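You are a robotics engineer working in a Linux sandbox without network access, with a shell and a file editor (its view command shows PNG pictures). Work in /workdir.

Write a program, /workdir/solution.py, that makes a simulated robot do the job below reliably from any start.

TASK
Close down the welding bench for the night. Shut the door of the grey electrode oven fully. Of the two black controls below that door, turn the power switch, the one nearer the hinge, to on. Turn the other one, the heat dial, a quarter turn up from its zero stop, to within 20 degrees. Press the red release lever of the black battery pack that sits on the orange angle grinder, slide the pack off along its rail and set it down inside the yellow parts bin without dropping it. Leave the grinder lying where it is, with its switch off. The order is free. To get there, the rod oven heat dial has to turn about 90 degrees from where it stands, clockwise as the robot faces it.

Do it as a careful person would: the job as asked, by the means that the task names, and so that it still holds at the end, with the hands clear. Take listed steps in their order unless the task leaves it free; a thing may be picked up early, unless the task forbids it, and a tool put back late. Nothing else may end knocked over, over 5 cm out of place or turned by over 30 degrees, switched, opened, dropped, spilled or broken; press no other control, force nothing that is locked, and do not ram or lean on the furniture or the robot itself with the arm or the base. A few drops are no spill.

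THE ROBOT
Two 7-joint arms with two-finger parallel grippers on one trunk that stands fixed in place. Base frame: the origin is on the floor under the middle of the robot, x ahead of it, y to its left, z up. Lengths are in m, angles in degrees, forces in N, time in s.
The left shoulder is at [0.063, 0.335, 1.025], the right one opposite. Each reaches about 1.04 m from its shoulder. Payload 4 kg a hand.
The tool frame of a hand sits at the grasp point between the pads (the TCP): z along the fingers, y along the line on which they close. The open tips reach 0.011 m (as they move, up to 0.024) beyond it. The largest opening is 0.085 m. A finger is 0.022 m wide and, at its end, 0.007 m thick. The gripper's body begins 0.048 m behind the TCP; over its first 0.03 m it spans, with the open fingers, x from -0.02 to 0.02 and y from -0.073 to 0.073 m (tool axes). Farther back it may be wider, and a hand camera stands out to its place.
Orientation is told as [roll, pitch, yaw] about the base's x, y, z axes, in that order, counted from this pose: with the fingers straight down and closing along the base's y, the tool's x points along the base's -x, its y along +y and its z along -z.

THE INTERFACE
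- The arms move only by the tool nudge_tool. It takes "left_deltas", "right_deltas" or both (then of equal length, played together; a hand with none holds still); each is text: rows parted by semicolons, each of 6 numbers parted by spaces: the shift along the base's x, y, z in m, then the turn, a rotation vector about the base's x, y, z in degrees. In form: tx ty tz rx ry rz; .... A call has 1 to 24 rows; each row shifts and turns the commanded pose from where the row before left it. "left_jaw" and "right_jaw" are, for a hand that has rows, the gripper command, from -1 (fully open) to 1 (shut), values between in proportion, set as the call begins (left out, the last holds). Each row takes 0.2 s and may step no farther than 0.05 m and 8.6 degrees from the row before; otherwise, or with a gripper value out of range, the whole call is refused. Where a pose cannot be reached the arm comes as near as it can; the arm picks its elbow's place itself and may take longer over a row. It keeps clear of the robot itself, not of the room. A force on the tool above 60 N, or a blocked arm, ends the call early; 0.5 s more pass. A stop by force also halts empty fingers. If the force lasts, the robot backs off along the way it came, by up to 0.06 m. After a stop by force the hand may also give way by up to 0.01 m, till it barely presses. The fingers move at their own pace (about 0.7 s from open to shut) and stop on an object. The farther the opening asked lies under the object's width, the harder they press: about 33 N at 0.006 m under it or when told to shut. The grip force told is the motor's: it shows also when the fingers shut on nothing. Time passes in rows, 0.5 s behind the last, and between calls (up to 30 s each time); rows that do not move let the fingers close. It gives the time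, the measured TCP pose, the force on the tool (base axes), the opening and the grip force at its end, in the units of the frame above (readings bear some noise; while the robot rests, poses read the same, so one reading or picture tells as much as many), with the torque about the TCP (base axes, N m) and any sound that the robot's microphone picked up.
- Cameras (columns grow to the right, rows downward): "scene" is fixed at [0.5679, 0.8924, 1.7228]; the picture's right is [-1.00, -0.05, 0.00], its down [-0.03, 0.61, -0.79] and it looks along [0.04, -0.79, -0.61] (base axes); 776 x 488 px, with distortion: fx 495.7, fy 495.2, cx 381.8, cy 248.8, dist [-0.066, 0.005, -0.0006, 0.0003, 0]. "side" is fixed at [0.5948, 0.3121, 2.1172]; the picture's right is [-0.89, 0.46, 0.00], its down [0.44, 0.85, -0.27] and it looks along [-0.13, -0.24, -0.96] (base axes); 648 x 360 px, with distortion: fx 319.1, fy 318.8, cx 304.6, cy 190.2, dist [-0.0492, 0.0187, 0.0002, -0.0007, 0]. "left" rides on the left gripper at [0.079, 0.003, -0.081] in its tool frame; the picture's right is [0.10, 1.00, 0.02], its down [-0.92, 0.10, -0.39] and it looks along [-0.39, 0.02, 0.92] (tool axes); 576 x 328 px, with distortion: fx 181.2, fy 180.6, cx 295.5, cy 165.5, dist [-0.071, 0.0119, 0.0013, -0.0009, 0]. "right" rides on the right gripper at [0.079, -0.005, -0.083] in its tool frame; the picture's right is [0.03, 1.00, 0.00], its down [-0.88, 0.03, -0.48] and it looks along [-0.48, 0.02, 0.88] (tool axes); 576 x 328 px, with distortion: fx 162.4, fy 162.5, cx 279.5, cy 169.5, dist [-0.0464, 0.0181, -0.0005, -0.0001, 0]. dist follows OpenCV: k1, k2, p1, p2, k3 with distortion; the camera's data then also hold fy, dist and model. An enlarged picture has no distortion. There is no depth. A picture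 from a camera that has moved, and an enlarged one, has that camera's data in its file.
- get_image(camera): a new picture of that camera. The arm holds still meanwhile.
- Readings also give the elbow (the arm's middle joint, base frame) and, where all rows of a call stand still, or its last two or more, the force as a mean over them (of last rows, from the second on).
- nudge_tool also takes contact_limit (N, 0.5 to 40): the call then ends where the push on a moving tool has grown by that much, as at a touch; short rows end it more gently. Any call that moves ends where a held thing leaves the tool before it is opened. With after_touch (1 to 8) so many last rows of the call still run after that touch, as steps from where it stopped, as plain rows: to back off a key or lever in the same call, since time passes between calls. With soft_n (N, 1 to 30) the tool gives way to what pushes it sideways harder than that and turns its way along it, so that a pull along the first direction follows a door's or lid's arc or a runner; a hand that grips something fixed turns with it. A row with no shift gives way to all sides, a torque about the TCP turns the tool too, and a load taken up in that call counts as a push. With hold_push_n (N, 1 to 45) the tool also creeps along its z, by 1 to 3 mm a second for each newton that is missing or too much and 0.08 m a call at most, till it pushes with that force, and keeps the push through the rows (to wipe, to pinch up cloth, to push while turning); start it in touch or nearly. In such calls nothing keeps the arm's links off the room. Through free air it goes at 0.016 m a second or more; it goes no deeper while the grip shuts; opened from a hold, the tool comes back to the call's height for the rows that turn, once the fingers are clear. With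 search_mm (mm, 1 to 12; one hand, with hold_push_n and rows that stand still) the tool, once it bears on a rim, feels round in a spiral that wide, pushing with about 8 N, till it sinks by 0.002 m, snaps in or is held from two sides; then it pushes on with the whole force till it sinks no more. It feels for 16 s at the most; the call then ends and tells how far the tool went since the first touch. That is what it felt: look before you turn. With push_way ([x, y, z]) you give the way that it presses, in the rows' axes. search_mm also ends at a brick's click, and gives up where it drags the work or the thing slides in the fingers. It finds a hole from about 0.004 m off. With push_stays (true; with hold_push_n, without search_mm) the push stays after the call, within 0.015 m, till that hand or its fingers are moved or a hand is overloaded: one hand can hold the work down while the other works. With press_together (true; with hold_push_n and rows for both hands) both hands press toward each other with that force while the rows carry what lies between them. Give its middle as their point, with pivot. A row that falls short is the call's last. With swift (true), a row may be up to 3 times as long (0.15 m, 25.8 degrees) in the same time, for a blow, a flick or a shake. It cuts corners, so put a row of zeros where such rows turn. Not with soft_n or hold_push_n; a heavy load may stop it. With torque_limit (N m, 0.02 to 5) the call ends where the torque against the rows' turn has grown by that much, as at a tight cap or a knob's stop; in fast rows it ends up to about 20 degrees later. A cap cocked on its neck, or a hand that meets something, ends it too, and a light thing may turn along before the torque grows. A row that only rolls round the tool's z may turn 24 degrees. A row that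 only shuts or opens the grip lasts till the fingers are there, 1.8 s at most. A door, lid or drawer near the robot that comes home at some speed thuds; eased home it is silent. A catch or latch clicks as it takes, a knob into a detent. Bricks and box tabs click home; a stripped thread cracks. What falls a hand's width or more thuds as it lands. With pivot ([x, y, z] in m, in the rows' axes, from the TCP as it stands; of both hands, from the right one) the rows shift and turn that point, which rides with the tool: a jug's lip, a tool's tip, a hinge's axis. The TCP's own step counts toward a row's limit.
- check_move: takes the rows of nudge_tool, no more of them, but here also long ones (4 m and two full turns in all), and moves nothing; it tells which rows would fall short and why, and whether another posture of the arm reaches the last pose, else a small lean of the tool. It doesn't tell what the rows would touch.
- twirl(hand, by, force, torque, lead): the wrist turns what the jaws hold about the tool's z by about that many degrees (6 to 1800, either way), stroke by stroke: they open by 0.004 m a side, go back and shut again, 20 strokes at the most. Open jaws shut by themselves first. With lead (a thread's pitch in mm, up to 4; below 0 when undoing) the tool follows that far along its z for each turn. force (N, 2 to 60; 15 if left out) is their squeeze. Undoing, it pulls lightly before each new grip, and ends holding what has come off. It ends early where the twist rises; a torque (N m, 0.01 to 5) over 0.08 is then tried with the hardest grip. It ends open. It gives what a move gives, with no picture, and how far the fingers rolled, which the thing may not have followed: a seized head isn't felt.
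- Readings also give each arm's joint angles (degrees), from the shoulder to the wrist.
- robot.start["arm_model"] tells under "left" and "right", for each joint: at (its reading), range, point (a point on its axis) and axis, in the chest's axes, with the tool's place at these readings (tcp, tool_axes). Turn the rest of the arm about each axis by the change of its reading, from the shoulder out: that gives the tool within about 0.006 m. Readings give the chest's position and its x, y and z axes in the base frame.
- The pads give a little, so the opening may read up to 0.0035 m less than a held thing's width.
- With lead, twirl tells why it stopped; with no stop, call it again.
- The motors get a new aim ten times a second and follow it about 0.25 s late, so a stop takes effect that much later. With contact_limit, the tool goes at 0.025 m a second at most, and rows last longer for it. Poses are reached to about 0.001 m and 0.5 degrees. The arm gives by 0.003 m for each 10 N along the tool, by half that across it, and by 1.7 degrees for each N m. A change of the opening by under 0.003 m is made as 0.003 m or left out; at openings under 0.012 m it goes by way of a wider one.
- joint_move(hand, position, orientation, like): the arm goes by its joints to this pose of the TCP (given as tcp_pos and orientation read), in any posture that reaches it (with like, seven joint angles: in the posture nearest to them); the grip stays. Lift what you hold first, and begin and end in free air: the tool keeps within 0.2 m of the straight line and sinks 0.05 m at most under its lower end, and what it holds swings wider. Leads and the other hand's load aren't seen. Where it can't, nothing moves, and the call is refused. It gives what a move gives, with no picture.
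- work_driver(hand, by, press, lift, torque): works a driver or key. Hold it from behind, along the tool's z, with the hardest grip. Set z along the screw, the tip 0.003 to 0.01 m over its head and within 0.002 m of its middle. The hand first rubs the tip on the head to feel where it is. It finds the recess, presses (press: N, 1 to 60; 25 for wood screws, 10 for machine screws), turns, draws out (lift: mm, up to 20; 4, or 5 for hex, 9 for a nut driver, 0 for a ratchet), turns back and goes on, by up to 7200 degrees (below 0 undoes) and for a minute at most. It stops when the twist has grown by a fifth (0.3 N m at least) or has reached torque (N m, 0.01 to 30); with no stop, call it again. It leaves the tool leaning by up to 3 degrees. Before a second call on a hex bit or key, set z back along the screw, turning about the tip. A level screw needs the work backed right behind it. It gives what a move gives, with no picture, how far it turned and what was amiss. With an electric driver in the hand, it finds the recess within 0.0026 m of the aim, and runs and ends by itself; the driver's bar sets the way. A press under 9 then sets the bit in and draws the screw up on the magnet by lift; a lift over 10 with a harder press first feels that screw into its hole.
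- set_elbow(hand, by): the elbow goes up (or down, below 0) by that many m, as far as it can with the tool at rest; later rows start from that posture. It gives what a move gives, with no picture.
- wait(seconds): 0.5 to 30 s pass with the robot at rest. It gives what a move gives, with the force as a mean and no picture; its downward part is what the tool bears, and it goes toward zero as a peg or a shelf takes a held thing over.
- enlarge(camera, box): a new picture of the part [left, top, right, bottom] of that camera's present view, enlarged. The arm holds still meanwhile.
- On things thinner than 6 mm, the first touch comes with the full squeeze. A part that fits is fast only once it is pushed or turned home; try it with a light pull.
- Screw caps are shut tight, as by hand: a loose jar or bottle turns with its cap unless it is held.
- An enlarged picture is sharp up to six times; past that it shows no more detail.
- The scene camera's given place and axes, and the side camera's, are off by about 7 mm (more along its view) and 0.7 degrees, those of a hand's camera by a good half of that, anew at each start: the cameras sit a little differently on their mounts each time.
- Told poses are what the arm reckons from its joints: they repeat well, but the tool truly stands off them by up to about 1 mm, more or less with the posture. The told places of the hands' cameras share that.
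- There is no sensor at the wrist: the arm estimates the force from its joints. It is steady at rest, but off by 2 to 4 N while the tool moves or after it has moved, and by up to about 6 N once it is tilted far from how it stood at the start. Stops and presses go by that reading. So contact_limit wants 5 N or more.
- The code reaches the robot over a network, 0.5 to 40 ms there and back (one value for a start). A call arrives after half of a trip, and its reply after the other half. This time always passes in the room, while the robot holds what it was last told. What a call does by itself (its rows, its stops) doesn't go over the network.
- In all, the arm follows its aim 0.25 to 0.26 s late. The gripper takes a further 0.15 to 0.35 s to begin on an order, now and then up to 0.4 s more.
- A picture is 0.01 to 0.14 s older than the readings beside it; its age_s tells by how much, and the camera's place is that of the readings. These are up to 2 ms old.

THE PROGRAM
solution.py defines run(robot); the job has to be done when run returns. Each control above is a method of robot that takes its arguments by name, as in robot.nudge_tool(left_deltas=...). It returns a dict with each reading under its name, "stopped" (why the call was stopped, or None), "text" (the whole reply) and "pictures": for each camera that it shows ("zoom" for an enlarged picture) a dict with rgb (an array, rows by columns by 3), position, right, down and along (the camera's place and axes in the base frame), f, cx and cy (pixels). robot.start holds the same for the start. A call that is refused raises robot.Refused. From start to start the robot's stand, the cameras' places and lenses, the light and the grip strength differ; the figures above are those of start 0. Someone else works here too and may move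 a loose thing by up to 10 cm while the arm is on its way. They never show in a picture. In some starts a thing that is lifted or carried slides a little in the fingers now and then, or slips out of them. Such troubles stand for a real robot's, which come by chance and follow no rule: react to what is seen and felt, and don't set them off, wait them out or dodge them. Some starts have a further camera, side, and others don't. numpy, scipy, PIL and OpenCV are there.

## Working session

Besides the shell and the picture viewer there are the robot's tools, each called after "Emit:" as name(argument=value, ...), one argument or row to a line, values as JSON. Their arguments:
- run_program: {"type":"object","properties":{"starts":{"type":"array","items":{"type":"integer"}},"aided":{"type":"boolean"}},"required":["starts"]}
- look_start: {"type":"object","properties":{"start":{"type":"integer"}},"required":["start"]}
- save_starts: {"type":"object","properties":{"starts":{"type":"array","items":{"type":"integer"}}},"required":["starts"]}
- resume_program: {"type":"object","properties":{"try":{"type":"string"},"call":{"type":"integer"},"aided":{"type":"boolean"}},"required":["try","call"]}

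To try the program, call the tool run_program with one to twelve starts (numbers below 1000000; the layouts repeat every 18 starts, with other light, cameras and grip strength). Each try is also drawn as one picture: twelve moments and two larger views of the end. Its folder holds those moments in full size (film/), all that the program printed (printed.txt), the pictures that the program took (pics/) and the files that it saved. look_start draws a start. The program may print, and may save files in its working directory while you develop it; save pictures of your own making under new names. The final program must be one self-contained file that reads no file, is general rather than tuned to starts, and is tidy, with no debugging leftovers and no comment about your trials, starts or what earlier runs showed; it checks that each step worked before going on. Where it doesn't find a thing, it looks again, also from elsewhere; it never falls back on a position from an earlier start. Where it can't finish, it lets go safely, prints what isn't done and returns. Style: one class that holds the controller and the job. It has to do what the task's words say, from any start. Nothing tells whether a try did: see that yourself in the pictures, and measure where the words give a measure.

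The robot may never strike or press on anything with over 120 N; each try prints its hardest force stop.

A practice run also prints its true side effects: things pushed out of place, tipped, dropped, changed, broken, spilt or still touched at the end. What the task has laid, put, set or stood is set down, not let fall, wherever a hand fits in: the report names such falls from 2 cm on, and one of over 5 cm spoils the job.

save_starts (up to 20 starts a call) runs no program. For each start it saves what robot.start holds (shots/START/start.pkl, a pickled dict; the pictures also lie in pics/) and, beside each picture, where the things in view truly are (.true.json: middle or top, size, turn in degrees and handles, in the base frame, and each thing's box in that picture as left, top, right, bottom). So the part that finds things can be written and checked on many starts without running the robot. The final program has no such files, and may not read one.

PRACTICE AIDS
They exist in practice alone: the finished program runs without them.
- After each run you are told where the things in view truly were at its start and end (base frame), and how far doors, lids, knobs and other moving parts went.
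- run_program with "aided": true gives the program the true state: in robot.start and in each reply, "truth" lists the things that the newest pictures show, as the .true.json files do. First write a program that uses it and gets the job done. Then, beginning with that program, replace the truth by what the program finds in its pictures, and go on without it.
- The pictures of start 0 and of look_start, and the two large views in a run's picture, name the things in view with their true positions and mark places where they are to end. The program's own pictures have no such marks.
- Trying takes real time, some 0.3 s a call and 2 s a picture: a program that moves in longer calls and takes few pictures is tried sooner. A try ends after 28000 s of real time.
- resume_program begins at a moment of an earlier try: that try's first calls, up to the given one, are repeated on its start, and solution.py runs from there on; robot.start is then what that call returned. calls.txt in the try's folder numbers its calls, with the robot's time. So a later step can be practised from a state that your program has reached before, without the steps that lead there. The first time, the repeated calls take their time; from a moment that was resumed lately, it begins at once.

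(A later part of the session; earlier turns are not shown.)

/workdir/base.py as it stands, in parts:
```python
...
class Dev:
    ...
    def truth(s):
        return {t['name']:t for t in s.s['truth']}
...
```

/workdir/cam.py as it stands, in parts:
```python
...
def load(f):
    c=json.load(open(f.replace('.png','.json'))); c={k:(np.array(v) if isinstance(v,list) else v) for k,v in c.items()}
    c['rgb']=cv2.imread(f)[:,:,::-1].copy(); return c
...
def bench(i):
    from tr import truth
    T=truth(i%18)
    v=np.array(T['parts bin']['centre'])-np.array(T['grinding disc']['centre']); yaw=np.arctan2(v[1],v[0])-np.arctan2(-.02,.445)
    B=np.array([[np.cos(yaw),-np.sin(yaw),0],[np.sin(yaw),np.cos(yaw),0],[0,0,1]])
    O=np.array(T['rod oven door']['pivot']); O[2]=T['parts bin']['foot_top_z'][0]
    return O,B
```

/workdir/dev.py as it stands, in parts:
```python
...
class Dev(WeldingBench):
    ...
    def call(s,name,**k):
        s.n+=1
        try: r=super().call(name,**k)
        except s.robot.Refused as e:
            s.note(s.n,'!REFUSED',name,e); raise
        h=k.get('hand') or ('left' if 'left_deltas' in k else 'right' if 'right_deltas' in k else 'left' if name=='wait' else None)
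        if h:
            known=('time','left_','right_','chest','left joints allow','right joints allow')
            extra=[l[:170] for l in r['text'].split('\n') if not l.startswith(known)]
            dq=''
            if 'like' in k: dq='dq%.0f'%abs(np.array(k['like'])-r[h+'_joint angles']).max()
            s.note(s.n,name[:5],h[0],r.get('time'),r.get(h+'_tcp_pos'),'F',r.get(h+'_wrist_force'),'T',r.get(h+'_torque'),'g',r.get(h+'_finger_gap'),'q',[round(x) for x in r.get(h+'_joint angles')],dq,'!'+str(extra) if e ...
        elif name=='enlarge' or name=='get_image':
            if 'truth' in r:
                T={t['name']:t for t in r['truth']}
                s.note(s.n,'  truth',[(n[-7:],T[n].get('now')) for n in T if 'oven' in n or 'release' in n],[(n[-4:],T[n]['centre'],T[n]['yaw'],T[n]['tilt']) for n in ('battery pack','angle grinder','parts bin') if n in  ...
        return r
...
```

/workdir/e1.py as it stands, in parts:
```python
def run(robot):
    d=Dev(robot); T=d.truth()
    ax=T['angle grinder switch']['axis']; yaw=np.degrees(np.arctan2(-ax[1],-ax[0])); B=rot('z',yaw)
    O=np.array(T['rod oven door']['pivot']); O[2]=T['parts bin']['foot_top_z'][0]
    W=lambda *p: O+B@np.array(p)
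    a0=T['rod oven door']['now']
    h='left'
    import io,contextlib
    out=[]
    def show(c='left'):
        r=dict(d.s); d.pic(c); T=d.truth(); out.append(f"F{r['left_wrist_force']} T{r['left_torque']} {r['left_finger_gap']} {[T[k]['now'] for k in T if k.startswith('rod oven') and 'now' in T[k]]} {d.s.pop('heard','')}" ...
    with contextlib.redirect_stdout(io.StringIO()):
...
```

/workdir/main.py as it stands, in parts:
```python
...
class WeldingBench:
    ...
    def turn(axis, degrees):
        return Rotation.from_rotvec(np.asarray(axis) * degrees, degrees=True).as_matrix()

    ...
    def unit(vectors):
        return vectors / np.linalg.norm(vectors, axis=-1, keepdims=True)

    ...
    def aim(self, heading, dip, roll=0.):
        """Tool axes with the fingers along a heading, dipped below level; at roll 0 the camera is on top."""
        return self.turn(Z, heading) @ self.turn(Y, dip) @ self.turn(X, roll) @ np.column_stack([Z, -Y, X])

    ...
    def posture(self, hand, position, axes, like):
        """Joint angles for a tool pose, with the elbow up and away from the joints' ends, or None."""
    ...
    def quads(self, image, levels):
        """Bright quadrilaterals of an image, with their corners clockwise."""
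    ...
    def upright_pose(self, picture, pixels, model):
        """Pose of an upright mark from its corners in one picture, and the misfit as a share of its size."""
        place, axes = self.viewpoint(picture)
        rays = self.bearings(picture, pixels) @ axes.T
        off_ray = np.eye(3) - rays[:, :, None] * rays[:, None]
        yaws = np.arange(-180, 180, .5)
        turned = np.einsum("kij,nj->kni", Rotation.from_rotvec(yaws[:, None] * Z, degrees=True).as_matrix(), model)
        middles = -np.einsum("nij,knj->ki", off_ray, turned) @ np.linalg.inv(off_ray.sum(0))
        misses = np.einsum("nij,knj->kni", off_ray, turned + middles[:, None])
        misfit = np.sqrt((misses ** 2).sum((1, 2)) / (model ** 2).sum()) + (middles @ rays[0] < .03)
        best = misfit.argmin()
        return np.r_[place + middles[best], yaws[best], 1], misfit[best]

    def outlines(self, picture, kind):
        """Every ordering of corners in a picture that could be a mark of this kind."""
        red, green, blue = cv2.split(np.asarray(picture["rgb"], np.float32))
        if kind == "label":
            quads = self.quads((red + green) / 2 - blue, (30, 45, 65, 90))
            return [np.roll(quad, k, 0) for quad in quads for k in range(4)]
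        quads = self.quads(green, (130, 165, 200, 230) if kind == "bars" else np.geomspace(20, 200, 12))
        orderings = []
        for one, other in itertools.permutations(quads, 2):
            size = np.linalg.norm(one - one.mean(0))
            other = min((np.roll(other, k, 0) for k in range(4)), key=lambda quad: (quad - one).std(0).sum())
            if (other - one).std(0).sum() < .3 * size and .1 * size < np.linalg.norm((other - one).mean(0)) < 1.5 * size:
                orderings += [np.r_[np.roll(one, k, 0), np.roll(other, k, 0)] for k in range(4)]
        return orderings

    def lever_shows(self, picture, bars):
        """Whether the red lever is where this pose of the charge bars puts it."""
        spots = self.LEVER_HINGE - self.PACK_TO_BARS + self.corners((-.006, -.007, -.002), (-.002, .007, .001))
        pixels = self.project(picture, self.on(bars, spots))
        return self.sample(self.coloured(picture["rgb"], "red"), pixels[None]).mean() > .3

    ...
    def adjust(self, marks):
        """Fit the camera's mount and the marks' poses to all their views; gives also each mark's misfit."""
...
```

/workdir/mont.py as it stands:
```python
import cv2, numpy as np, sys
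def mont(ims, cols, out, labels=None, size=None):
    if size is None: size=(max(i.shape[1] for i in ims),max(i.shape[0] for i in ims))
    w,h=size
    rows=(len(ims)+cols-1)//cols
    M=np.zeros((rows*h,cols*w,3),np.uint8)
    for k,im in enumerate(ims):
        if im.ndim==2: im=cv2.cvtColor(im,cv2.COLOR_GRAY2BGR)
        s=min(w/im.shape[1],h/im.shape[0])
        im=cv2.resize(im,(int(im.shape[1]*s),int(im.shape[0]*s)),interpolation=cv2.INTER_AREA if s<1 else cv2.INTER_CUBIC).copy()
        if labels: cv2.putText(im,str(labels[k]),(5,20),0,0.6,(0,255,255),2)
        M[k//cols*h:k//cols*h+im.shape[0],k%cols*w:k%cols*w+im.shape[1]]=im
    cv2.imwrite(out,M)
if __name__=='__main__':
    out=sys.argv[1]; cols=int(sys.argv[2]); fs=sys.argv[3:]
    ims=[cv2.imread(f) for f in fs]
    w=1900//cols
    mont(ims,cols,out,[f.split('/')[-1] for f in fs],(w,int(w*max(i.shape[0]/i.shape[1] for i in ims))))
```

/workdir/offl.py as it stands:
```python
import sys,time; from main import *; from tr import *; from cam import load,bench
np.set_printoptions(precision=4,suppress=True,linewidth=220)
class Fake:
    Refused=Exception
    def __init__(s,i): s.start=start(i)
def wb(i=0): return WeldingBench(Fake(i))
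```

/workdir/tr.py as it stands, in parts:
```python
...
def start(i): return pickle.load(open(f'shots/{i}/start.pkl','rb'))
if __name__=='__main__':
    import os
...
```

```bash
cd /workdir && cut -c1-230 runs/015_start13/log.txt | grep -v truth | head -14; echo; cut -c1-230 runs/015_start6/log.txt | grep -v truth | sed -n 4,24p;  echo; cut -c1-230 runs/015_start1/log.txt | grep -v truth | sed -n 4,24p; sed -n 40,47p runs/015_start4/calls.txt | cut -c1-300
```

```text
1 joint r 1.4 [0.2771, -0.2081, 1.2904] F [0.3, 1.4, 0.7] T [-0.27, 0.35, 0.03] g 0.0853 q [29, -12, 0, 72, 0, 108, 151] dq0 
2 joint r 9.6 [0.2762, -0.4539, 1.2907] F [-0.5, 0.9, 0.0] T [-0.3, -0.1, 0.07] g 0.0853 q [-27, -12, 2, 72, 1, 108, 0] dq3 
3 joint l 11.3 [0.2754, 0.2056, 1.2912] F [1.3, 0.0, -0.2] T [0.19, 0.12, -0.05] g 0.0853 q [30, -12, 0, 72, 0, 108, 143] dq0 
4 joint l 19.1 [0.2934, 0.2437, 1.2909] F [1.5, 0.3, -0.5] T [-0.04, 0.21, -0.02] g 0.0853 q [18, -12, -1, 72, -1, 108, 1] dq2 
5 joint l 22.8 [0.3003, 0.1598, 1.2899] F [-0.8, -2.7, 0.3] T [0.2, 0.07, 0.44] g 0.0853 q [29, -39, -1, 110, -6, 51, 6] dq1 
7   detect label left [  0.4759  -0.1176   1.171  -45.5      1.    ]
8 joint l 25.4 [0.3978, -0.0133, 1.1955] F [-1.6, -3.7, 1.2] T [0.3, 0.12, 0.55] g 0.0853 q [42, -12, -3, 118, 0, 14, 20] dq3 
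10   detect label left [  0.4735  -0.1167   1.1703 -45.5      1.    ]
11 !REFUSED joint_move it found no way there; nothing moved
12 nudge l 27.9 [0.3501, -0.0679, 1.1693] F [-0.9, -2.1, 1.9] T [0.17, 0.39, 0.46] g 0.0853 q [-31, -42, -75, 117, 6, 13, -50]  
14   detect label left [  0.473   -0.1177   1.1712 -45.5      1.    ]
14 # adjust label [  0.4754  -0.1168   1.171  -44.957    1.0031] mount [-0.002  -0.0012  0.0002 -0.1246  0.0941 -0.1549] mis [0.3] cpu 0.0
15 nudge l 30.1 [0.3501, -0.0678, 1.1695] F [-0.7, -2.3, 1.7] T [0.17, 0.37, 0.47] g 0.0 q [-31, -41, -75, 117, 6, 13, -50]  
16 !REFUSED joint_move it found no way there; nothing moved

4 joint l 19.5 [0.2932, 0.2431, 1.2905] F [1.0, -0.5, -0.1] T [0.01, 0.24, -0.03] g 0.0852 q [19, -12, -1, 72, 0, 108, 0] dq1 
5 joint l 23.1 [0.3005, 0.1602, 1.2894] F [3.2, -2.4, -2.3] T [0.32, 0.33, -0.09] g 0.0852 q [30, -39, 0, 110, -6, 52, 6] dq1 
7   detect label left [  0.4721  -0.056    1.1551 -40.5      1.    ]
8 joint l 26.7 [0.3891, 0.0488, 1.1787] F [1.5, -1.7, -2.7] T [0.0, 0.15, 0.15] g 0.0852 q [37, -19, 2, 125, -33, 16, 58] dq2 
10   detect label left [  0.4767  -0.0559   1.1525 -40.5      1.    ]
11 joint l 31.8 [0.3487, -0.01, 1.1506] F [3.6, -3.3, -1.7] T [0.22, 0.2, 0.44] g 0.0852 q [-20, -32, -72, 127, -117, -14, 79] dq5 
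13   detect label left [  0.4765  -0.0577   1.1525 -40.5      1.    ]
13 # adjust label [  0.4793  -0.0572   1.1527 -40.5186   1.0047] mount [-0.001  -0.0016  0.0002  0.0201 -0.0595 -0.0349] mis [0.2] cpu 0.0
14 nudge l 33.8 [0.3485, -0.0103, 1.1507] F [3.9, -3.3, -1.8] T [0.22, 0.2, 0.41] g 0.0 q [-20, -32, -72, 127, -117, -14, 79]  
15 joint l 35.6 [0.3646, -0.0672, 1.1633] F [3.9, -1.5, -3.8] T [0.11, 0.03, -0.08] g 0.0 q [-32, -26, -86, 113, -137, -23, 100] dq5 
16 nudge l 36.5 [0.3962, -0.0927, 1.1622] F [1.3, -2.3, -3.3] T [0.15, 0.07, 0.28] g 0.0 q [-45, -26, -96, 109, -137, -20, 102]  
17 nudge l 41.9 [0.4732, -0.147, 1.1628] F [2.5, -2.1, -1.6] T [0.25, 0.24, 0.13] g 0.0 q [-70, -32, -114, 94, -146, -24, 108]  
18 nudge l 45.9 [0.5276, -0.1612, 1.1635] F [-0.3, -0.9, -1.9] T [0.19, 0.02, 0.35] g 0.0 q [-83, -33, -123, 87, -148, -23, 112]  !['heard: click', "stopped in row 17 (left hand): the force on the tool changed by as much as was as
19 nudge l 46.9 [0.4787, -0.1545, 1.1634] F [3.8, -3.8, -2.3] T [0.43, 0.16, 0.27] g 0.0 q [-73, -32, -117, 92, -145, -25, 106]  
20 joint l 49.9 [0.4445, -0.0213, 1.1769] F [2.3, -3.3, -2.9] T [0.27, 0.08, 0.28] g 0.0 q [-30, 9, -96, 112, -103, -42, 112] dq1 
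22   detect label left [ 0.5619 -0.0908  1.153  -5.5     1.    ]
23 !REFUSED joint_move it found no way there; nothing moved
24 nudge l 52.0 [0.4262, -0.0916, 1.1502] F [5.1, -3.2, -2.7] T [0.2, 0.21, 0.54] g 0.0 q [44, 33, -55, 97, -86, -97, 61]  
26   detect label left [ 0.5619 -0.0918  1.1526 -6.      1.    ]
26 # adjust label [ 0.5636 -0.0917  1.1523 -5.6063  1.0088] mount [-0.001  -0.0023  0.0005  0.025  -0.0531 -0.075 ] mis [0.2 0.4] cpu 0.0
27 joint l 57.6 [0.3253, -0.0978, 1.1322] F [1.5, -3.2, -2.5] T [0.17, 0.09, 0.03] g 0.0 q [58, -5, 0, 125, -29, 0, 24] dq1 

4 joint l 19.3 [0.2935, 0.2434, 1.2908] F [-0.1, 1.4, 1.9] T [-0.13, 0.07, -0.13] g 0.0853 q [17, -12, -2, 72, -1, 108, 1] dq3 
5 joint l 22.9 [0.2998, 0.1599, 1.2896] F [0.4, 0.6, 1.2] T [0.08, 0.29, -0.25] g 0.0853 q [29, -39, -1, 110, -6, 51, 6] dq1 
7   detect label left [  0.4448  -0.1496   1.1592 -33.5      1.    ]
8 joint l 26.1 [0.3689, -0.0647, 1.2026] F [-1.1, 0.0, 0.2] T [0.1, -0.02, -0.19] g 0.0853 q [56, -9, -3, 114, 38, 19, -24] dq3 
10   detect label left [  0.4457  -0.1491   1.1564 -34.       1.    ]
11 !REFUSED joint_move it found no way there; nothing moved
12 nudge l 28.8 [0.3323, -0.109, 1.1791] F [-1.4, -0.6, 0.6] T [0.02, 0.14, 0.03] g 0.0853 q [58, 12, -38, 110, 85, 71, -115]  
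14   detect label left [  0.4467  -0.1506   1.1569 -33.5      1.    ]
14 # adjust label [  0.448   -0.1484   1.1574 -33.9871   1.0001] mount [-0.0016 -0.0007 -0.0002  0.0226 -0.2567  0.1354] mis [0.3] cpu 0.0
15 nudge l 30.5 [0.3324, -0.1086, 1.1788] F [-1.6, -0.1, 1.2] T [-0.01, 0.15, -0.03] g 0.0 q [58, 12, -37, 110, 85, 71, -115]  
16 joint l 32.9 [0.3353, -0.1719, 1.1676] F [-1.1, 1.7, 1.0] T [-0.1, 0.18, -0.38] g 0.0 q [88, 19, -2, 94, 72, 67, -106] dq1 
17 nudge l 33.9 [0.3693, -0.1933, 1.1677] F [0.1, 0.1, 1.1] T [-0.19, 0.22, -0.12] g 0.0 q [84, 23, -1, 89, 72, 64, -103]  
18 nudge l 39.2 [0.4521, -0.2353, 1.1674] F [-1.4, 0.8, 0.4] T [-0.22, 0.06, -0.26] g 0.0 q [76, 29, 0, 78, 71, 57, -95]  
19 nudge l 43.3 [0.5085, -0.2437, 1.1671] F [-1.3, 0.4, 0.6] T [-0.11, -0.02, -0.16] g 0.0 q [71, 33, 1, 72, 69, 52, -89]  !['heard: click', "stopped in row 18 (left hand): the force on the tool changed by as much as was asked; th
20 nudge l 44.4 [0.459, -0.2431, 1.1675] F [-0.2, 2.0, 1.2] T [-0.13, 0.11, -0.48] g 0.0 q [76, 30, 0, 76, 70, 56, -93]  
21 joint l 46.8 [0.4298, -0.1206, 1.2014] F [-0.4, -1.0, -0.1] T [0.05, -0.17, 0.08] g 0.0 q [67, 8, -2, 98, 63, 43, -61] dq2 
23   detect label left [ 0.5341 -0.1745  1.1576  1.      1.    ]
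24 joint l 49.9 [0.4143, -0.1747, 1.1799] F [-0.8, 0.4, 1.0] T [0.13, 0.2, -0.12] g 0.0 q [83, 30, 0, 79, 73, 76, -106] dq1 
26   detect label left [ 0.5351 -0.1748  1.157   1.      1.    ]
26 # adjust label [ 0.5345 -0.1746  1.1576  0.9648  1.0007] mount [-0.0017 -0.0008 -0.0002  0.0305 -0.2805  0.1836] mis [0.2 0.6] cpu 0.0
27 joint l 57.3 [0.3256, -0.0982, 1.132] F [-1.2, -0.1, -0.6] T [-0.06, -0.1, -0.18] g 0.0 q [63, -5, 5, 125, -25, 0, 20] dq5 
40 78.8 s nudge_tool
41 81.1 s nudge_tool
42 82.2 s nudge_tool
43 83.5 s nudge_tool
44 84.5 s nudge_tool
45 86.4 s nudge_tool
46 86.5 s get_image
47 86.5 s enlarge
```

```bash
cd /workdir && ls runs/015_start2/pics | grep png | tr '\n' ' '; python3 mont.py tmp/m.png 4 $(ls runs/015_start2/pics/*.png | tail -n 27 | head -20)
```

```text
000_left.png 000_right.png 000_scene.png 000_side.png 008_left.png 009_zoom.png 012_left.png 013_zoom.png 016_left.png 017_zoom.png 028_left.png 029_zoom.png 031_left.png 032_zoom.png 038_left.png 039_zoom.png 041_left.png 042_zoom.png 045_left.png 046_zoom.png 048_left.png 049_zoom.png 059_left.png 060_zoom.png 063_left.png 064_zoom.png 074_left.png 075_zoom.png 082_left.png 083_zoom.png 084_zoom.png 085_zoom.png 086_scene.png 087_zoom.png 088_zoom.png 089_zoom.png 090_side.png 091_zoom.png 092_zoom.png 093_zoom.png 094_right.png 095_zoom.png 096_zoom.png 097_zoom.png 099_left.png 100_zoom.png 103_left.png 104_zoom.png 107_left.png 108_zoom.png 110_left.png 111_zoom.png 114_left.png 
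```

View /workdir/tmp/m.png

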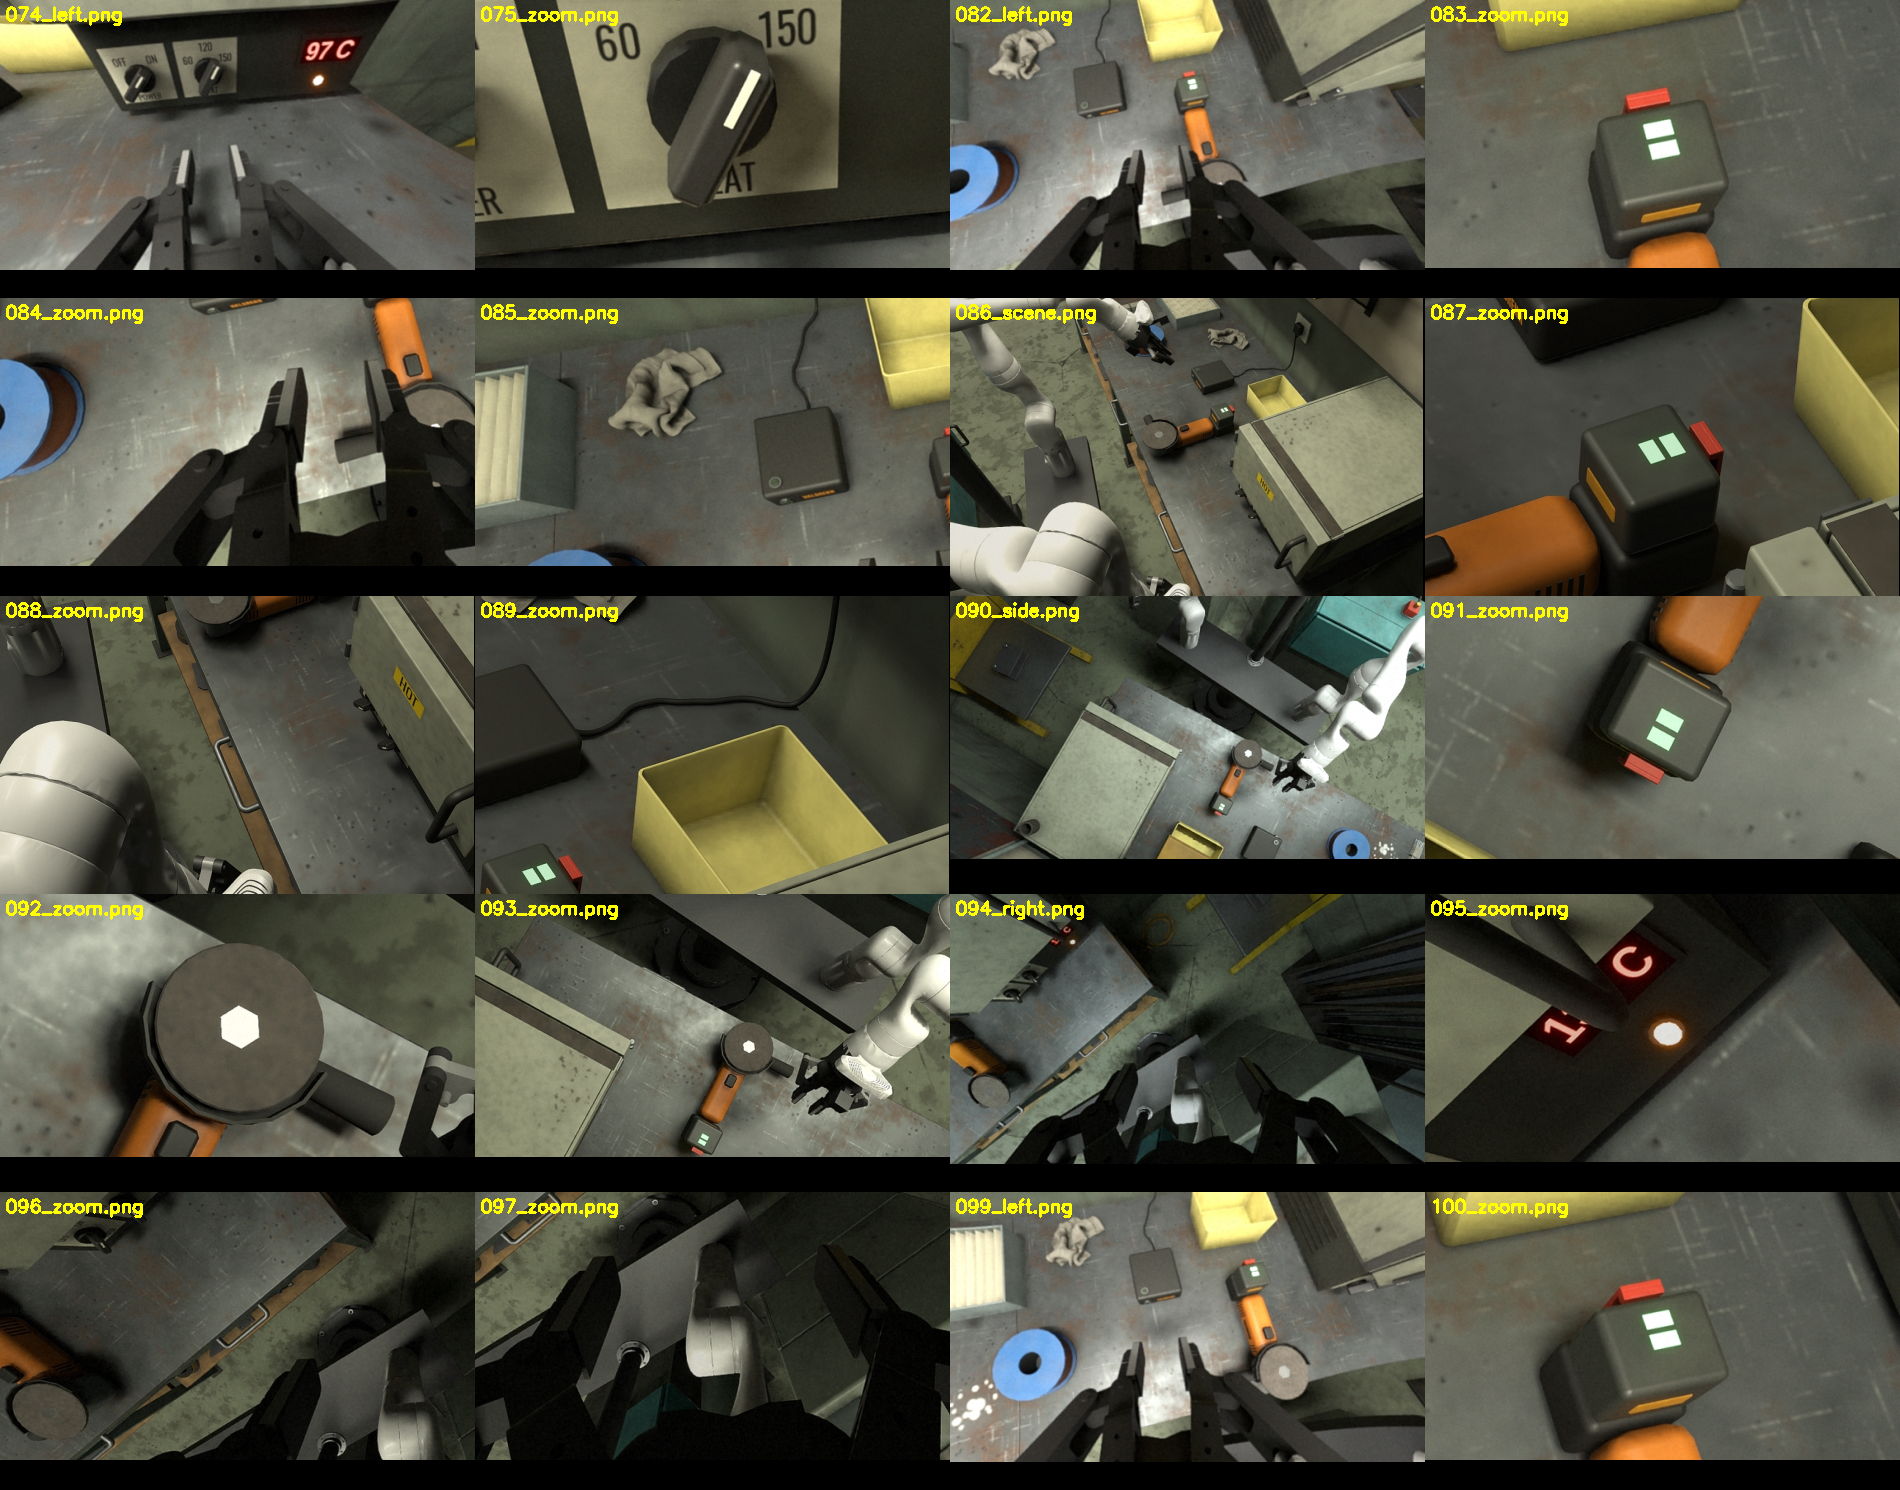

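```bash
cd /workdir && sed -n 296,318p main.py; cat > tmp/d1.py <<'E'
from offl import *
w=wb(2)
for f in ('083','087','091','100'):
    p=load(f'runs/015_start2/pics/{f}_zoom.png'); p['camera']='x'
    g=np.asarray(p['rgb'],np.float32)[...,1]
    q=w.quads(np.ascontiguousarray(g),(130,165,200,230)); print(f,p['rgb'].shape,len(q),[x.round(1).tolist() for x in q])
    fits=[(*w.upright_pose(p,px,w.MARKS['bars']),) for px in w.outlines(p,'bars')]
    for pose,m in sorted(fits,key=lambda f:f[1])[:4]: print('  ',pose,round(m,3),w.lever_shows(p,pose))
E
PYTHONPATH=. python3 tmp/d1.py; ls runs/015_start1/pics | grep png | tr '\n' ' '
```

```text
    def quads(self, image, levels):
        """Bright quadrilaterals of an image, with their corners clockwise."""
        image, found = cv2.GaussianBlur(image, (0, 0), .9), []
        for level in levels:
            for outline in self.blobs(image > level, 150)[:12]:
                hull = cv2.convexHull(outline)
                quad = cv2.approxPolyDP(hull, .03 * cv2.arcLength(hull, True), True)[:, 0]
                if len(quad) != 4 or outline.min() < 1 or (outline.max(0) > np.array(image.shape[::-1]) - 2).any():
                    continue
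                if cv2.contourArea(quad) < .85 * cv2.contourArea(hull):
                    continue
                quad = (quad if cv2.contourArea(quad, True) > 0 else quad[::-1]).astype(float)
                for _ in range(3):
                    quad = quad if quad is None else self.sharpen(image, quad)
                if quad is not None and all(np.linalg.norm(quad.mean(0) - q.mean(0)) > 1 for q in found):
                    found.append(quad)
        return found

    def upright_pose(self, picture, pixels, model):
        """Pose of an upright mark from its corners in one picture, and the misfit as a share of its size."""
        place, axes = self.viewpoint(picture)
        rays = self.bearings(picture, pixels) @ axes.T
000_left.png 000_right.png 000_scene.png 000_side.png 008_left.png 009_zoom.png 012_left.png 013_zoom.png 016_left.png 017_zoom.png 028_left.png 029_zoom.png 032_left.png 033_zoom.png 039_left.png 040_zoom.png 041_zoom.png 043_left.png 044_zoom.png 047_left.png 048_zoom.png 049_zoom.png 051_left.png 052_zoom.png 063_left.png 064_zoom.png 066_left.png 067_zoom.png 077_left.png 078_zoom.png 085_left.png 086_zoom.png 087_zoom.png 088_zoom.png 089_scene.png 090_zoom.png 092_left.png 093_zoom.png 094_zoom.png 095_zoom.png 098_left.png 099_zoom.png 101_left.png 102_zoom.png 105_left.png Traceback (most recent call last):
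  File "/workdir/tmp/d1.py", line 1, in <module>
    from offl import *
  File "/workdir/offl.py", line 1, in <module>
    import sys,time; from main import *; from tr import *; from cam import load,bench
                     ^^^^^^^^^^^^^^^^^^
  File "/workdir/main.py", line 4, in <module>
    import cv2
ModuleNotFoundError: No module named 'cv2'
```

```bash
cd /workdir && echo "PYTHONPATH=$PYTHONPATH"; PYTHONPATH=.:$PYTHONPATH python3 tmp/d1.py; python3 mont.py tmp/m.png 4 runs/015_start1/pics/{039_left,040_zoom,041_zoom,044_zoom,047_left,048_zoom,049_zoom,052_zoom,085_left,086_zoom,087_zoom,088_zoom,092_left,093_zoom,094_zoom,095_zoom}.png
```

```text
083 (326, 576, 3) 2 [[[303.9, 168.6], [309.3, 187.5], [275.0, 194.4], [269.9, 175.5]], [[297.1, 144.2], [302.4, 162.8], [268.3, 169.6], [263.3, 150.9]]]
   [   0.6268    0.2356    1.0372 -173.5       1.    ] 0.119 False
   [0.6268 0.2356 1.0372 6.5    1.    ] 0.119 True
   [   0.5868    0.2537    1.1204 -107.5       1.    ] 0.677 False
   [ 0.5868  0.2537  1.1204 72.5     1.    ] 0.677 False
087 (487, 776, 3) 2 [[[372.3, 230.3], [393.5, 262.8], [369.3, 270.8], [348.0, 238.4]], [[405.6, 219.6], [427.2, 251.8], [402.8, 259.6], [381.4, 227.6]]]
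   [ 0.441  -0.2339  1.5201  6.5     1.    ] 0.498 False
   [   0.441    -0.2339    1.5201 -173.5       1.    ] 0.498 False
   [  0.4058  -0.3086   1.6113 -54.5      1.    ] 0.68 False
   [  0.4058  -0.3086   1.6113 125.5      1.    ] 0.68 False
091 (359, 648, 3) 2 [[[322.6, 152.5], [352.9, 169.0], [344.3, 186.5], [314.1, 169.9]], [[310.5, 177.0], [340.7, 193.6], [331.9, 211.1], [301.7, 194.4]]]
   [0.6501 0.1823 1.1415 6.5    1.    ] 0.12 True
   [   0.6501    0.1823    1.1415 -173.5       1.    ] 0.12 False
   [  0.6485   0.1221   1.4598 125.5      1.    ] 0.736 False
   [  0.6485   0.1221   1.4598 -54.5      1.    ] 0.736 False
100 (326, 576, 3) 2 [[[295.3, 142.4], [302.0, 160.8], [268.7, 167.5], [262.1, 149.1]], [[304.0, 166.5], [310.8, 185.2], [277.3, 192.1], [270.8, 173.4]]]
   [0.6525 0.2253 0.986  7.     1.    ] 0.042 True
   [   0.6525    0.2253    0.986  -173.        1.    ] 0.042 False
   [   0.6142    0.2786    1.0652 -111.        1.    ] 0.582 False
   [ 0.6142  0.2786  1.0652 69.      1.    ] 0.582 False
```

View /workdir/tmp/m.png

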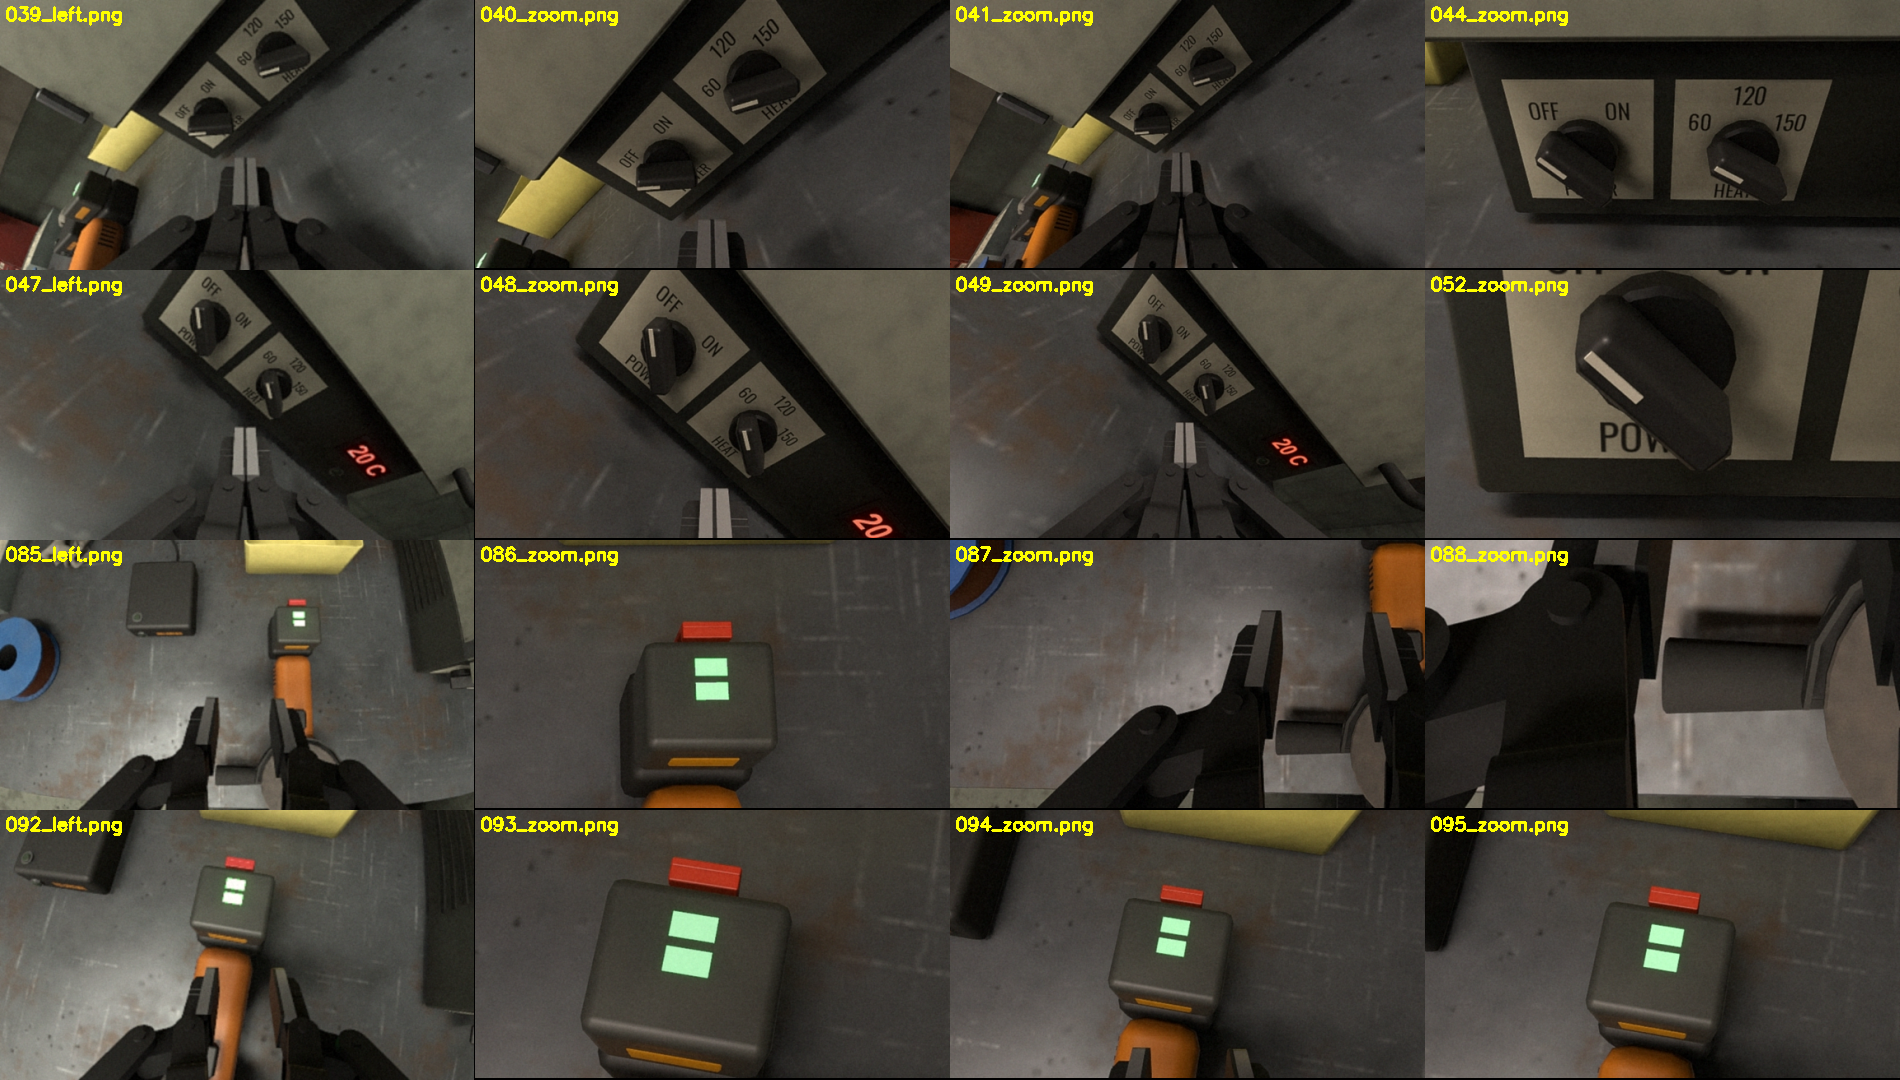

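```bash
cd /workdir && python3 - <<'E'
s=open('main.py').read()
a=s.index("        off_ray = np.eye(3) - rays"); b=s.index("    def outlines(")
s=s[:a]+'''        ahead = self.unit(rays.mean(0))
        rays /= (rays @ ahead)[:, None]
        yaws = np.arange(-180, 180, .25)
        turned = np.einsum("kij,nj->kni", Rotation.from_rotvec(yaws[:, None] * Z, degrees=True).as_matrix(), model)
        flat = turned - (turned @ ahead)[..., None] * rays
        seen, shapes = rays - rays.mean(0), flat - flat.mean(1, keepdims=True)
        nearness = np.maximum((shapes * seen).sum((1, 2)) / (shapes ** 2).sum((1, 2)), 1e-3)
        misfit = np.linalg.norm(seen - nearness[:, None, None] * shapes, axis=(1, 2)) / np.linalg.norm(seen)
        best = misfit.argmin()
        return np.r_[place + rays.mean(0) / nearness[best] - flat[best].mean(0), yaws[best], 1], misfit[best]

'''+s[b:]
open('main.py','w').write(s)
E
python3 tmp/d1.py | cut -c1-100
cat > cal.py <<'E'
from offl import *
import pickle,glob,re
def world(i):
    T=truth(i); O,B=bench(i); O=np.array(T['rod oven door']['pivot']); O[2]=T['parts bin']['foot_top_z'][0]
    return T,O,B
runs=[]
for pat in sys.argv[1:]:
  for d in sorted(glob.glob(f'runs/{pat}_start*')):
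    i=int(d.split('start')[1]); M=pickle.load(open(d+'/marks.pkl','rb'))
    if len(M)>2: runs.append((i,M))
def report(w,i,M,tag=''):
    T,O,B=world(i); w.mount=np.zeros(6)
    mount,poses,mis=w.adjust(M); out=[]
    for m,p in zip(M,poses):
        q=(p[:3]-O)@B; out.append('%s %s y%.2f s%.3f'%(m['kind'][0],(q*1000).round(1),p[3]-np.degrees(np.arctan2(B[1,0],B[0,0])),p[4]))
    print(i,tag,(mount[:3]*1000).round(1),mount[3:].round(2),' | '.join(out[-3:]),np.round(mis,1))
if __name__=='__main__':
  for i,M in runs:
    w=wb(i); report(w,i,M); report(w,i,[m for m in M if m['kind']!='plates'],'np')
E
python3 cal.py 014 015
```

```text
083 (326, 576, 3) 2 [[[303.9, 168.6], [309.3, 187.5], [275.0, 194.4], [269.9, 175.5]], [[297.1, 144.
   [   0.6459    0.227     0.9975 -173.25      1.    ] 0.004 False
   [0.6459 0.227  0.9975 6.75   1.    ] 0.004 True
   [ 0.7101  0.1979  0.8639 72.25    1.    ] 0.713 False
   [   0.7101    0.1979    0.8639 -107.75      1.    ] 0.713 False
087 (487, 776, 3) 2 [[[372.3, 230.3], [393.5, 262.8], [369.3, 270.8], [348.0, 238.4]], [[405.6, 219.
   [   0.6407    0.1899    1.0028 -173.        1.    ] 0.017 False
   [0.6407 0.1899 1.0028 7.     1.    ] 0.017 True
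   [  0.7463   0.4139   0.7293 -55.       1.    ] 0.639 False
   [  0.7463   0.4139   0.7293 125.       1.    ] 0.639 False
091 (359, 648, 3) 2 [[[322.6, 152.5], [352.9, 169.0], [344.3, 186.5], [314.1, 169.9]], [[310.5, 177.
   [0.6507 0.2074 1.0083 6.75   1.    ] 0.022 True
   [   0.6507    0.2074    1.0083 -173.25      1.    ] 0.022 False
   [  0.6534   0.3088   0.472  -54.75     1.    ] 0.738 False
   [  0.6534   0.3088   0.472  125.25     1.    ] 0.738 False
100 (326, 576, 3) 2 [[[295.3, 142.4], [302.0, 160.8], [268.7, 167.5], [262.1, 149.1]], [[304.0, 166.
   [0.6456 0.2349 1.0003 6.75   1.    ] 0.01 True
   [   0.6456    0.2349    1.0003 -173.25      1.    ] 0.01 False
   [ 0.694   0.1676  0.8999 69.      1.    ] 0.652 False
   [   0.694     0.1676    0.8999 -111.        1.    ] 0.652 False
0  [ 0.1 -0.7 -2.9] [-0.31 -0.09  0.2 ] l [  -0.6 -150.   259.2] y0.01 s0.991 | p [ 33.9 -89.9  59.9] y-0.00 s0.989 | b [101.9 239.9  94.8] y-0.04 s1.016 [0.6 0.6 0.9 1.4]
0 np [ 0.2 -0.6 -2.1] [-0.29 -0.09  0.15] l [-100.4 -111.6  259.3] y-41.81 s0.987 | l [  -0.4 -150.1  258.8] y0.10 s0.989 | b [101.8 240.   94.4] y0.01 s1.014 [0.7 0.6 1.4]
1  [-1.9 -1.6 -1.6] [ 0.11 -0.24  0.28] l [  -0.5 -150.8  259.5] y0.19 s0.993 | p [ 34.5 -90.5  59.9] y0.14 s0.994 | b [101.4 239.2  96.1] y0.02 s1.015 [0.4 0.6 0.5 1.4]
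1 np [-1.7 -1.9 -1.4] [ 0.03 -0.26  0.2 ] l [ -86.5 -123.2  259.3] y-34.72 s0.992 | l [  -0.5 -150.8  259.3] y0.31 s0.992 | b [101.3 239.1  95.9] y0.11 s1.014 [0.4 0.6 1.4]
2  [ 1.6  0.8 -2.8] [0.22 0.04 0.13] l [  -0.7 -149.3  259.4] y0.01 s0.992 | p [ 33.3 -89.8  60.2] y0.01 s0.990 | b [100.3 240.4  97.2] y0.02 s1.016 [0.7 0.6 0.6 1.2]
2 np [ 1.4  0.3 -1.8] [0.08 0.06 0.02] l [ -86.7 -121.6  258.9] y-34.77 s0.987 | l [  -0.1 -149.2  258.6] y0.13 s0.991 | b [100.4 240.6  96.4] y0.12 s1.014 [0.7 0.5 1.2]
4  [-0.8 -1.  -3.8] [ 0.24  0.08 -0.15] l [ -85.1 -124.4  258.8] y-34.97 s0.992 | l [   0.5 -151.7  259.7] y-0.01 s0.989 | p [ 36.6 -90.2  58. ] y0.01 s0.999 [1.2 0.8 0.7]
4 np [-2.1 -0.5 -0.8] [ 0.08  0.01 -0.11] l [ -82.4 -124.   255.2] y-35.04 s0.998 | l [   2.7 -150.4  256.2] y-0.11 s0.994 [1. 1.]
6  [-0.1 -3.9 -1.4] [ 0.05 -0.09 -0.14] l [   1.5 -149.8  258.9] y-0.20 s0.999 | p [ 35.3 -89.5  60.2] y-0.21 s0.994 | b [101.9 240.5  95.8] y-0.15 s1.017 [0.6 0.2 0.5 1. ]
6 np [-0.4 -3.9 -0.8] [ 0.01 -0.07 -0.08] l [ -85.9 -122.5  259.9] y-35.15 s0.988 | l [   1.7 -149.7  258.5] y-0.30 s0.999 | b [101.9 240.6  95.4] y-0.21 s1.016 [0.6 0.2 1. ]
```

```bash
cd /workdir && cat > tmp/h.py <<'E'
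from offl import *
w=wb(0)
print(np.array(w.state['arm_model']['right']['range']).T)
def pts(boxes):
    P=[]
    for lo,hi in boxes:
        g=np.stack(np.meshgrid(*[np.linspace(a,b,max(2,int((b-a)/.012)+1)) for a,b in zip(lo,hi)]),-1).reshape(-1,3); P.append(g)
    return np.vstack(P)
HB=w.HAND_BOXES.copy(); HB=np.r_[HB,[[(-.045,-.045,-.35),(.045,.045,-.15)]]]
SB=HB.copy(); SB[0]=[(-.011,-.012,-.03),(.011,.012,.024)]; SB[1]=[(-.019,-.06,-.095),(.019,.06,-.04)]
PR=pts(SB)
def dist(P,p,R,B):
    q=abs(((P-p)@R)[:,None]-B.mean(1))-np.ptp(B,axis=1)/2
    return (np.linalg.norm(np.maximum(q,0),axis=2)+np.minimum(q.max(2),0)).min()
base=np.column_stack([-Y,-X,-Z]); c=np.array([.095,.24,.073])
W={i:(wb(i),)+bench(i) for i in (0,1,2,13,5,7,9,10)}
for hd,dip,roll in [(55,42,0),(55,30,0),(55,55,0),(45,50,0),(65,50,0),(55,50,-40),(55,50,40),(55,55,150),(55,55,-150),(55,60,-120),(40,55,-60),(40,50,60),(35,45,0),(30,45,30),(60,20,0)]:
    R=w.aim(hd,dip,roll); p=c+w.PACK_TO_BODY_TOP-.024*R[:,2]+[0,0,.008]; P=p+PR@R.T
    dl=min(dist(P,c+[.004,0,.01+h],w.turn(Z,psi)@w.turn(Y,tau)@w.turn(X,-l)@base,HB) for h in (0,.025,.05) for tau,psi,l in ((11,0,20),(11,0,30),(8,9,38)))
    ov=dist(P,np.zeros(3),np.eye(3),np.array([[(-.005,-.35,0),(.45,.02,.37)]]))
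    sw=dist(P,np.zeros(3),np.eye(3),np.array([[(-.06,.23,0),(-.03,.25,.075)],[(-.205,.17,0),(-.065,.31,.085)]]))
    out=[]
    for i,(v,O,B) in W.items():
        q=v.posture('right',O+B@p,B@R,np.array([-45,40,0,60,0,40,roll*.9]))
        out.append('-' if q is None else '%d/%d/%d'%(q[3],q[5],q[6]))
    print(hd,dip,roll,'left %.3f oven %.3f sw %.3f'%(dl,ov,sw),*out)
E
python3 tmp/h.py
```

```text
[[-175. -126. -175.    2. -175. -117. -175.]
 [ 175.  126.  175.  145.  175.  117.  175.]]
55 42 0 left 0.017 oven 0.069 sw 0.017 69/20/30 93/9/50 89/17/72 79/14/20 66/19/17 96/8/55 79/12/13 72/18/35
55 30 0 left 0.019 oven 0.069 sw 0.004 82/-10/-49 104/-20/-20 100/-23/-37 92/-11/-21 80/-7/-34 108/-21/-18 91/-12/-11 85/-11/-35
55 55 0 left -0.003 oven 0.069 sw 0.021 46/48/14 76/33/15 72/36/30 59/41/8 43/49/7 80/31/15 59/39/5 51/44/15
45 50 0 left 0.006 oven 0.100 sw 0.018 57/35/-3 83/22/-10 81/22/13 67/31/-14 53/37/-11 87/21/-11 67/30/-18 61/32/-3
65 50 0 left 0.004 oven 0.034 sw 0.022 52/42/36 80/29/45 75/36/57 65/35/32 50/41/29 85/28/46 66/32/30 56/39/39
55 50 -40 left 0.011 oven 0.051 sw 0.003 56/36/57 83/23/60 79/27/79 68/30/50 53/37/49 87/22/60 68/29/46 60/33/59
55 50 40 left 0.018 oven 0.051 sw 0.023 56/36/-21 83/23/-18 79/28/0 68/30/-28 53/37/-29 87/22/-17 68/29/-32 60/33/-19
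55 55 150 left 0.008 oven 0.053 sw 0.014 - 74/58/174 - - - 79/57/172 - -
55 55 -150 left 0.016 oven 0.052 sw 0.016 48/62/-173 77/51/-160 73/50/-154 61/59/-171 - 82/50/-158 61/58/-172 52/59/-170
55 60 -120 left 0.013 oven 0.052 sw 0.026 - - - - - - - -
40 55 -60 left 0.003 oven 0.097 sw 0.005 46/-51/-144 75/-36/-151 74/-36/-144 58/-46/-151 41/-53/-147 79/-35/-152 57/-45/-153 51/-47/-145
40 50 60 left 0.020 oven 0.097 sw 0.013 57/36/-74 83/24/-83 81/22/-60 66/33/-84 52/39/-81 87/23/-86 66/32/-89 61/32/-74
35 45 0 left 0.018 oven 0.119 sw 0.014 63/28/-32 88/19/-54 87/13/-28 72/27/-46 59/32/-39 91/19/-58 71/28/-51 67/25/-35
30 45 30 left 0.021 oven 0.122 sw 0.016 61/32/-73 86/24/-93 86/17/-76 70/32/-85 56/36/-77 90/24/-97 68/33/-89 65/29/-75
60 20 0 left 0.019 oven 0.052 sw -0.008 88/-28/-25 109/-38/-8 103/-36/-15 98/-32/-17 87/-27/-22 113/-40/-7 98/-33/-13 90/-31/-23
```

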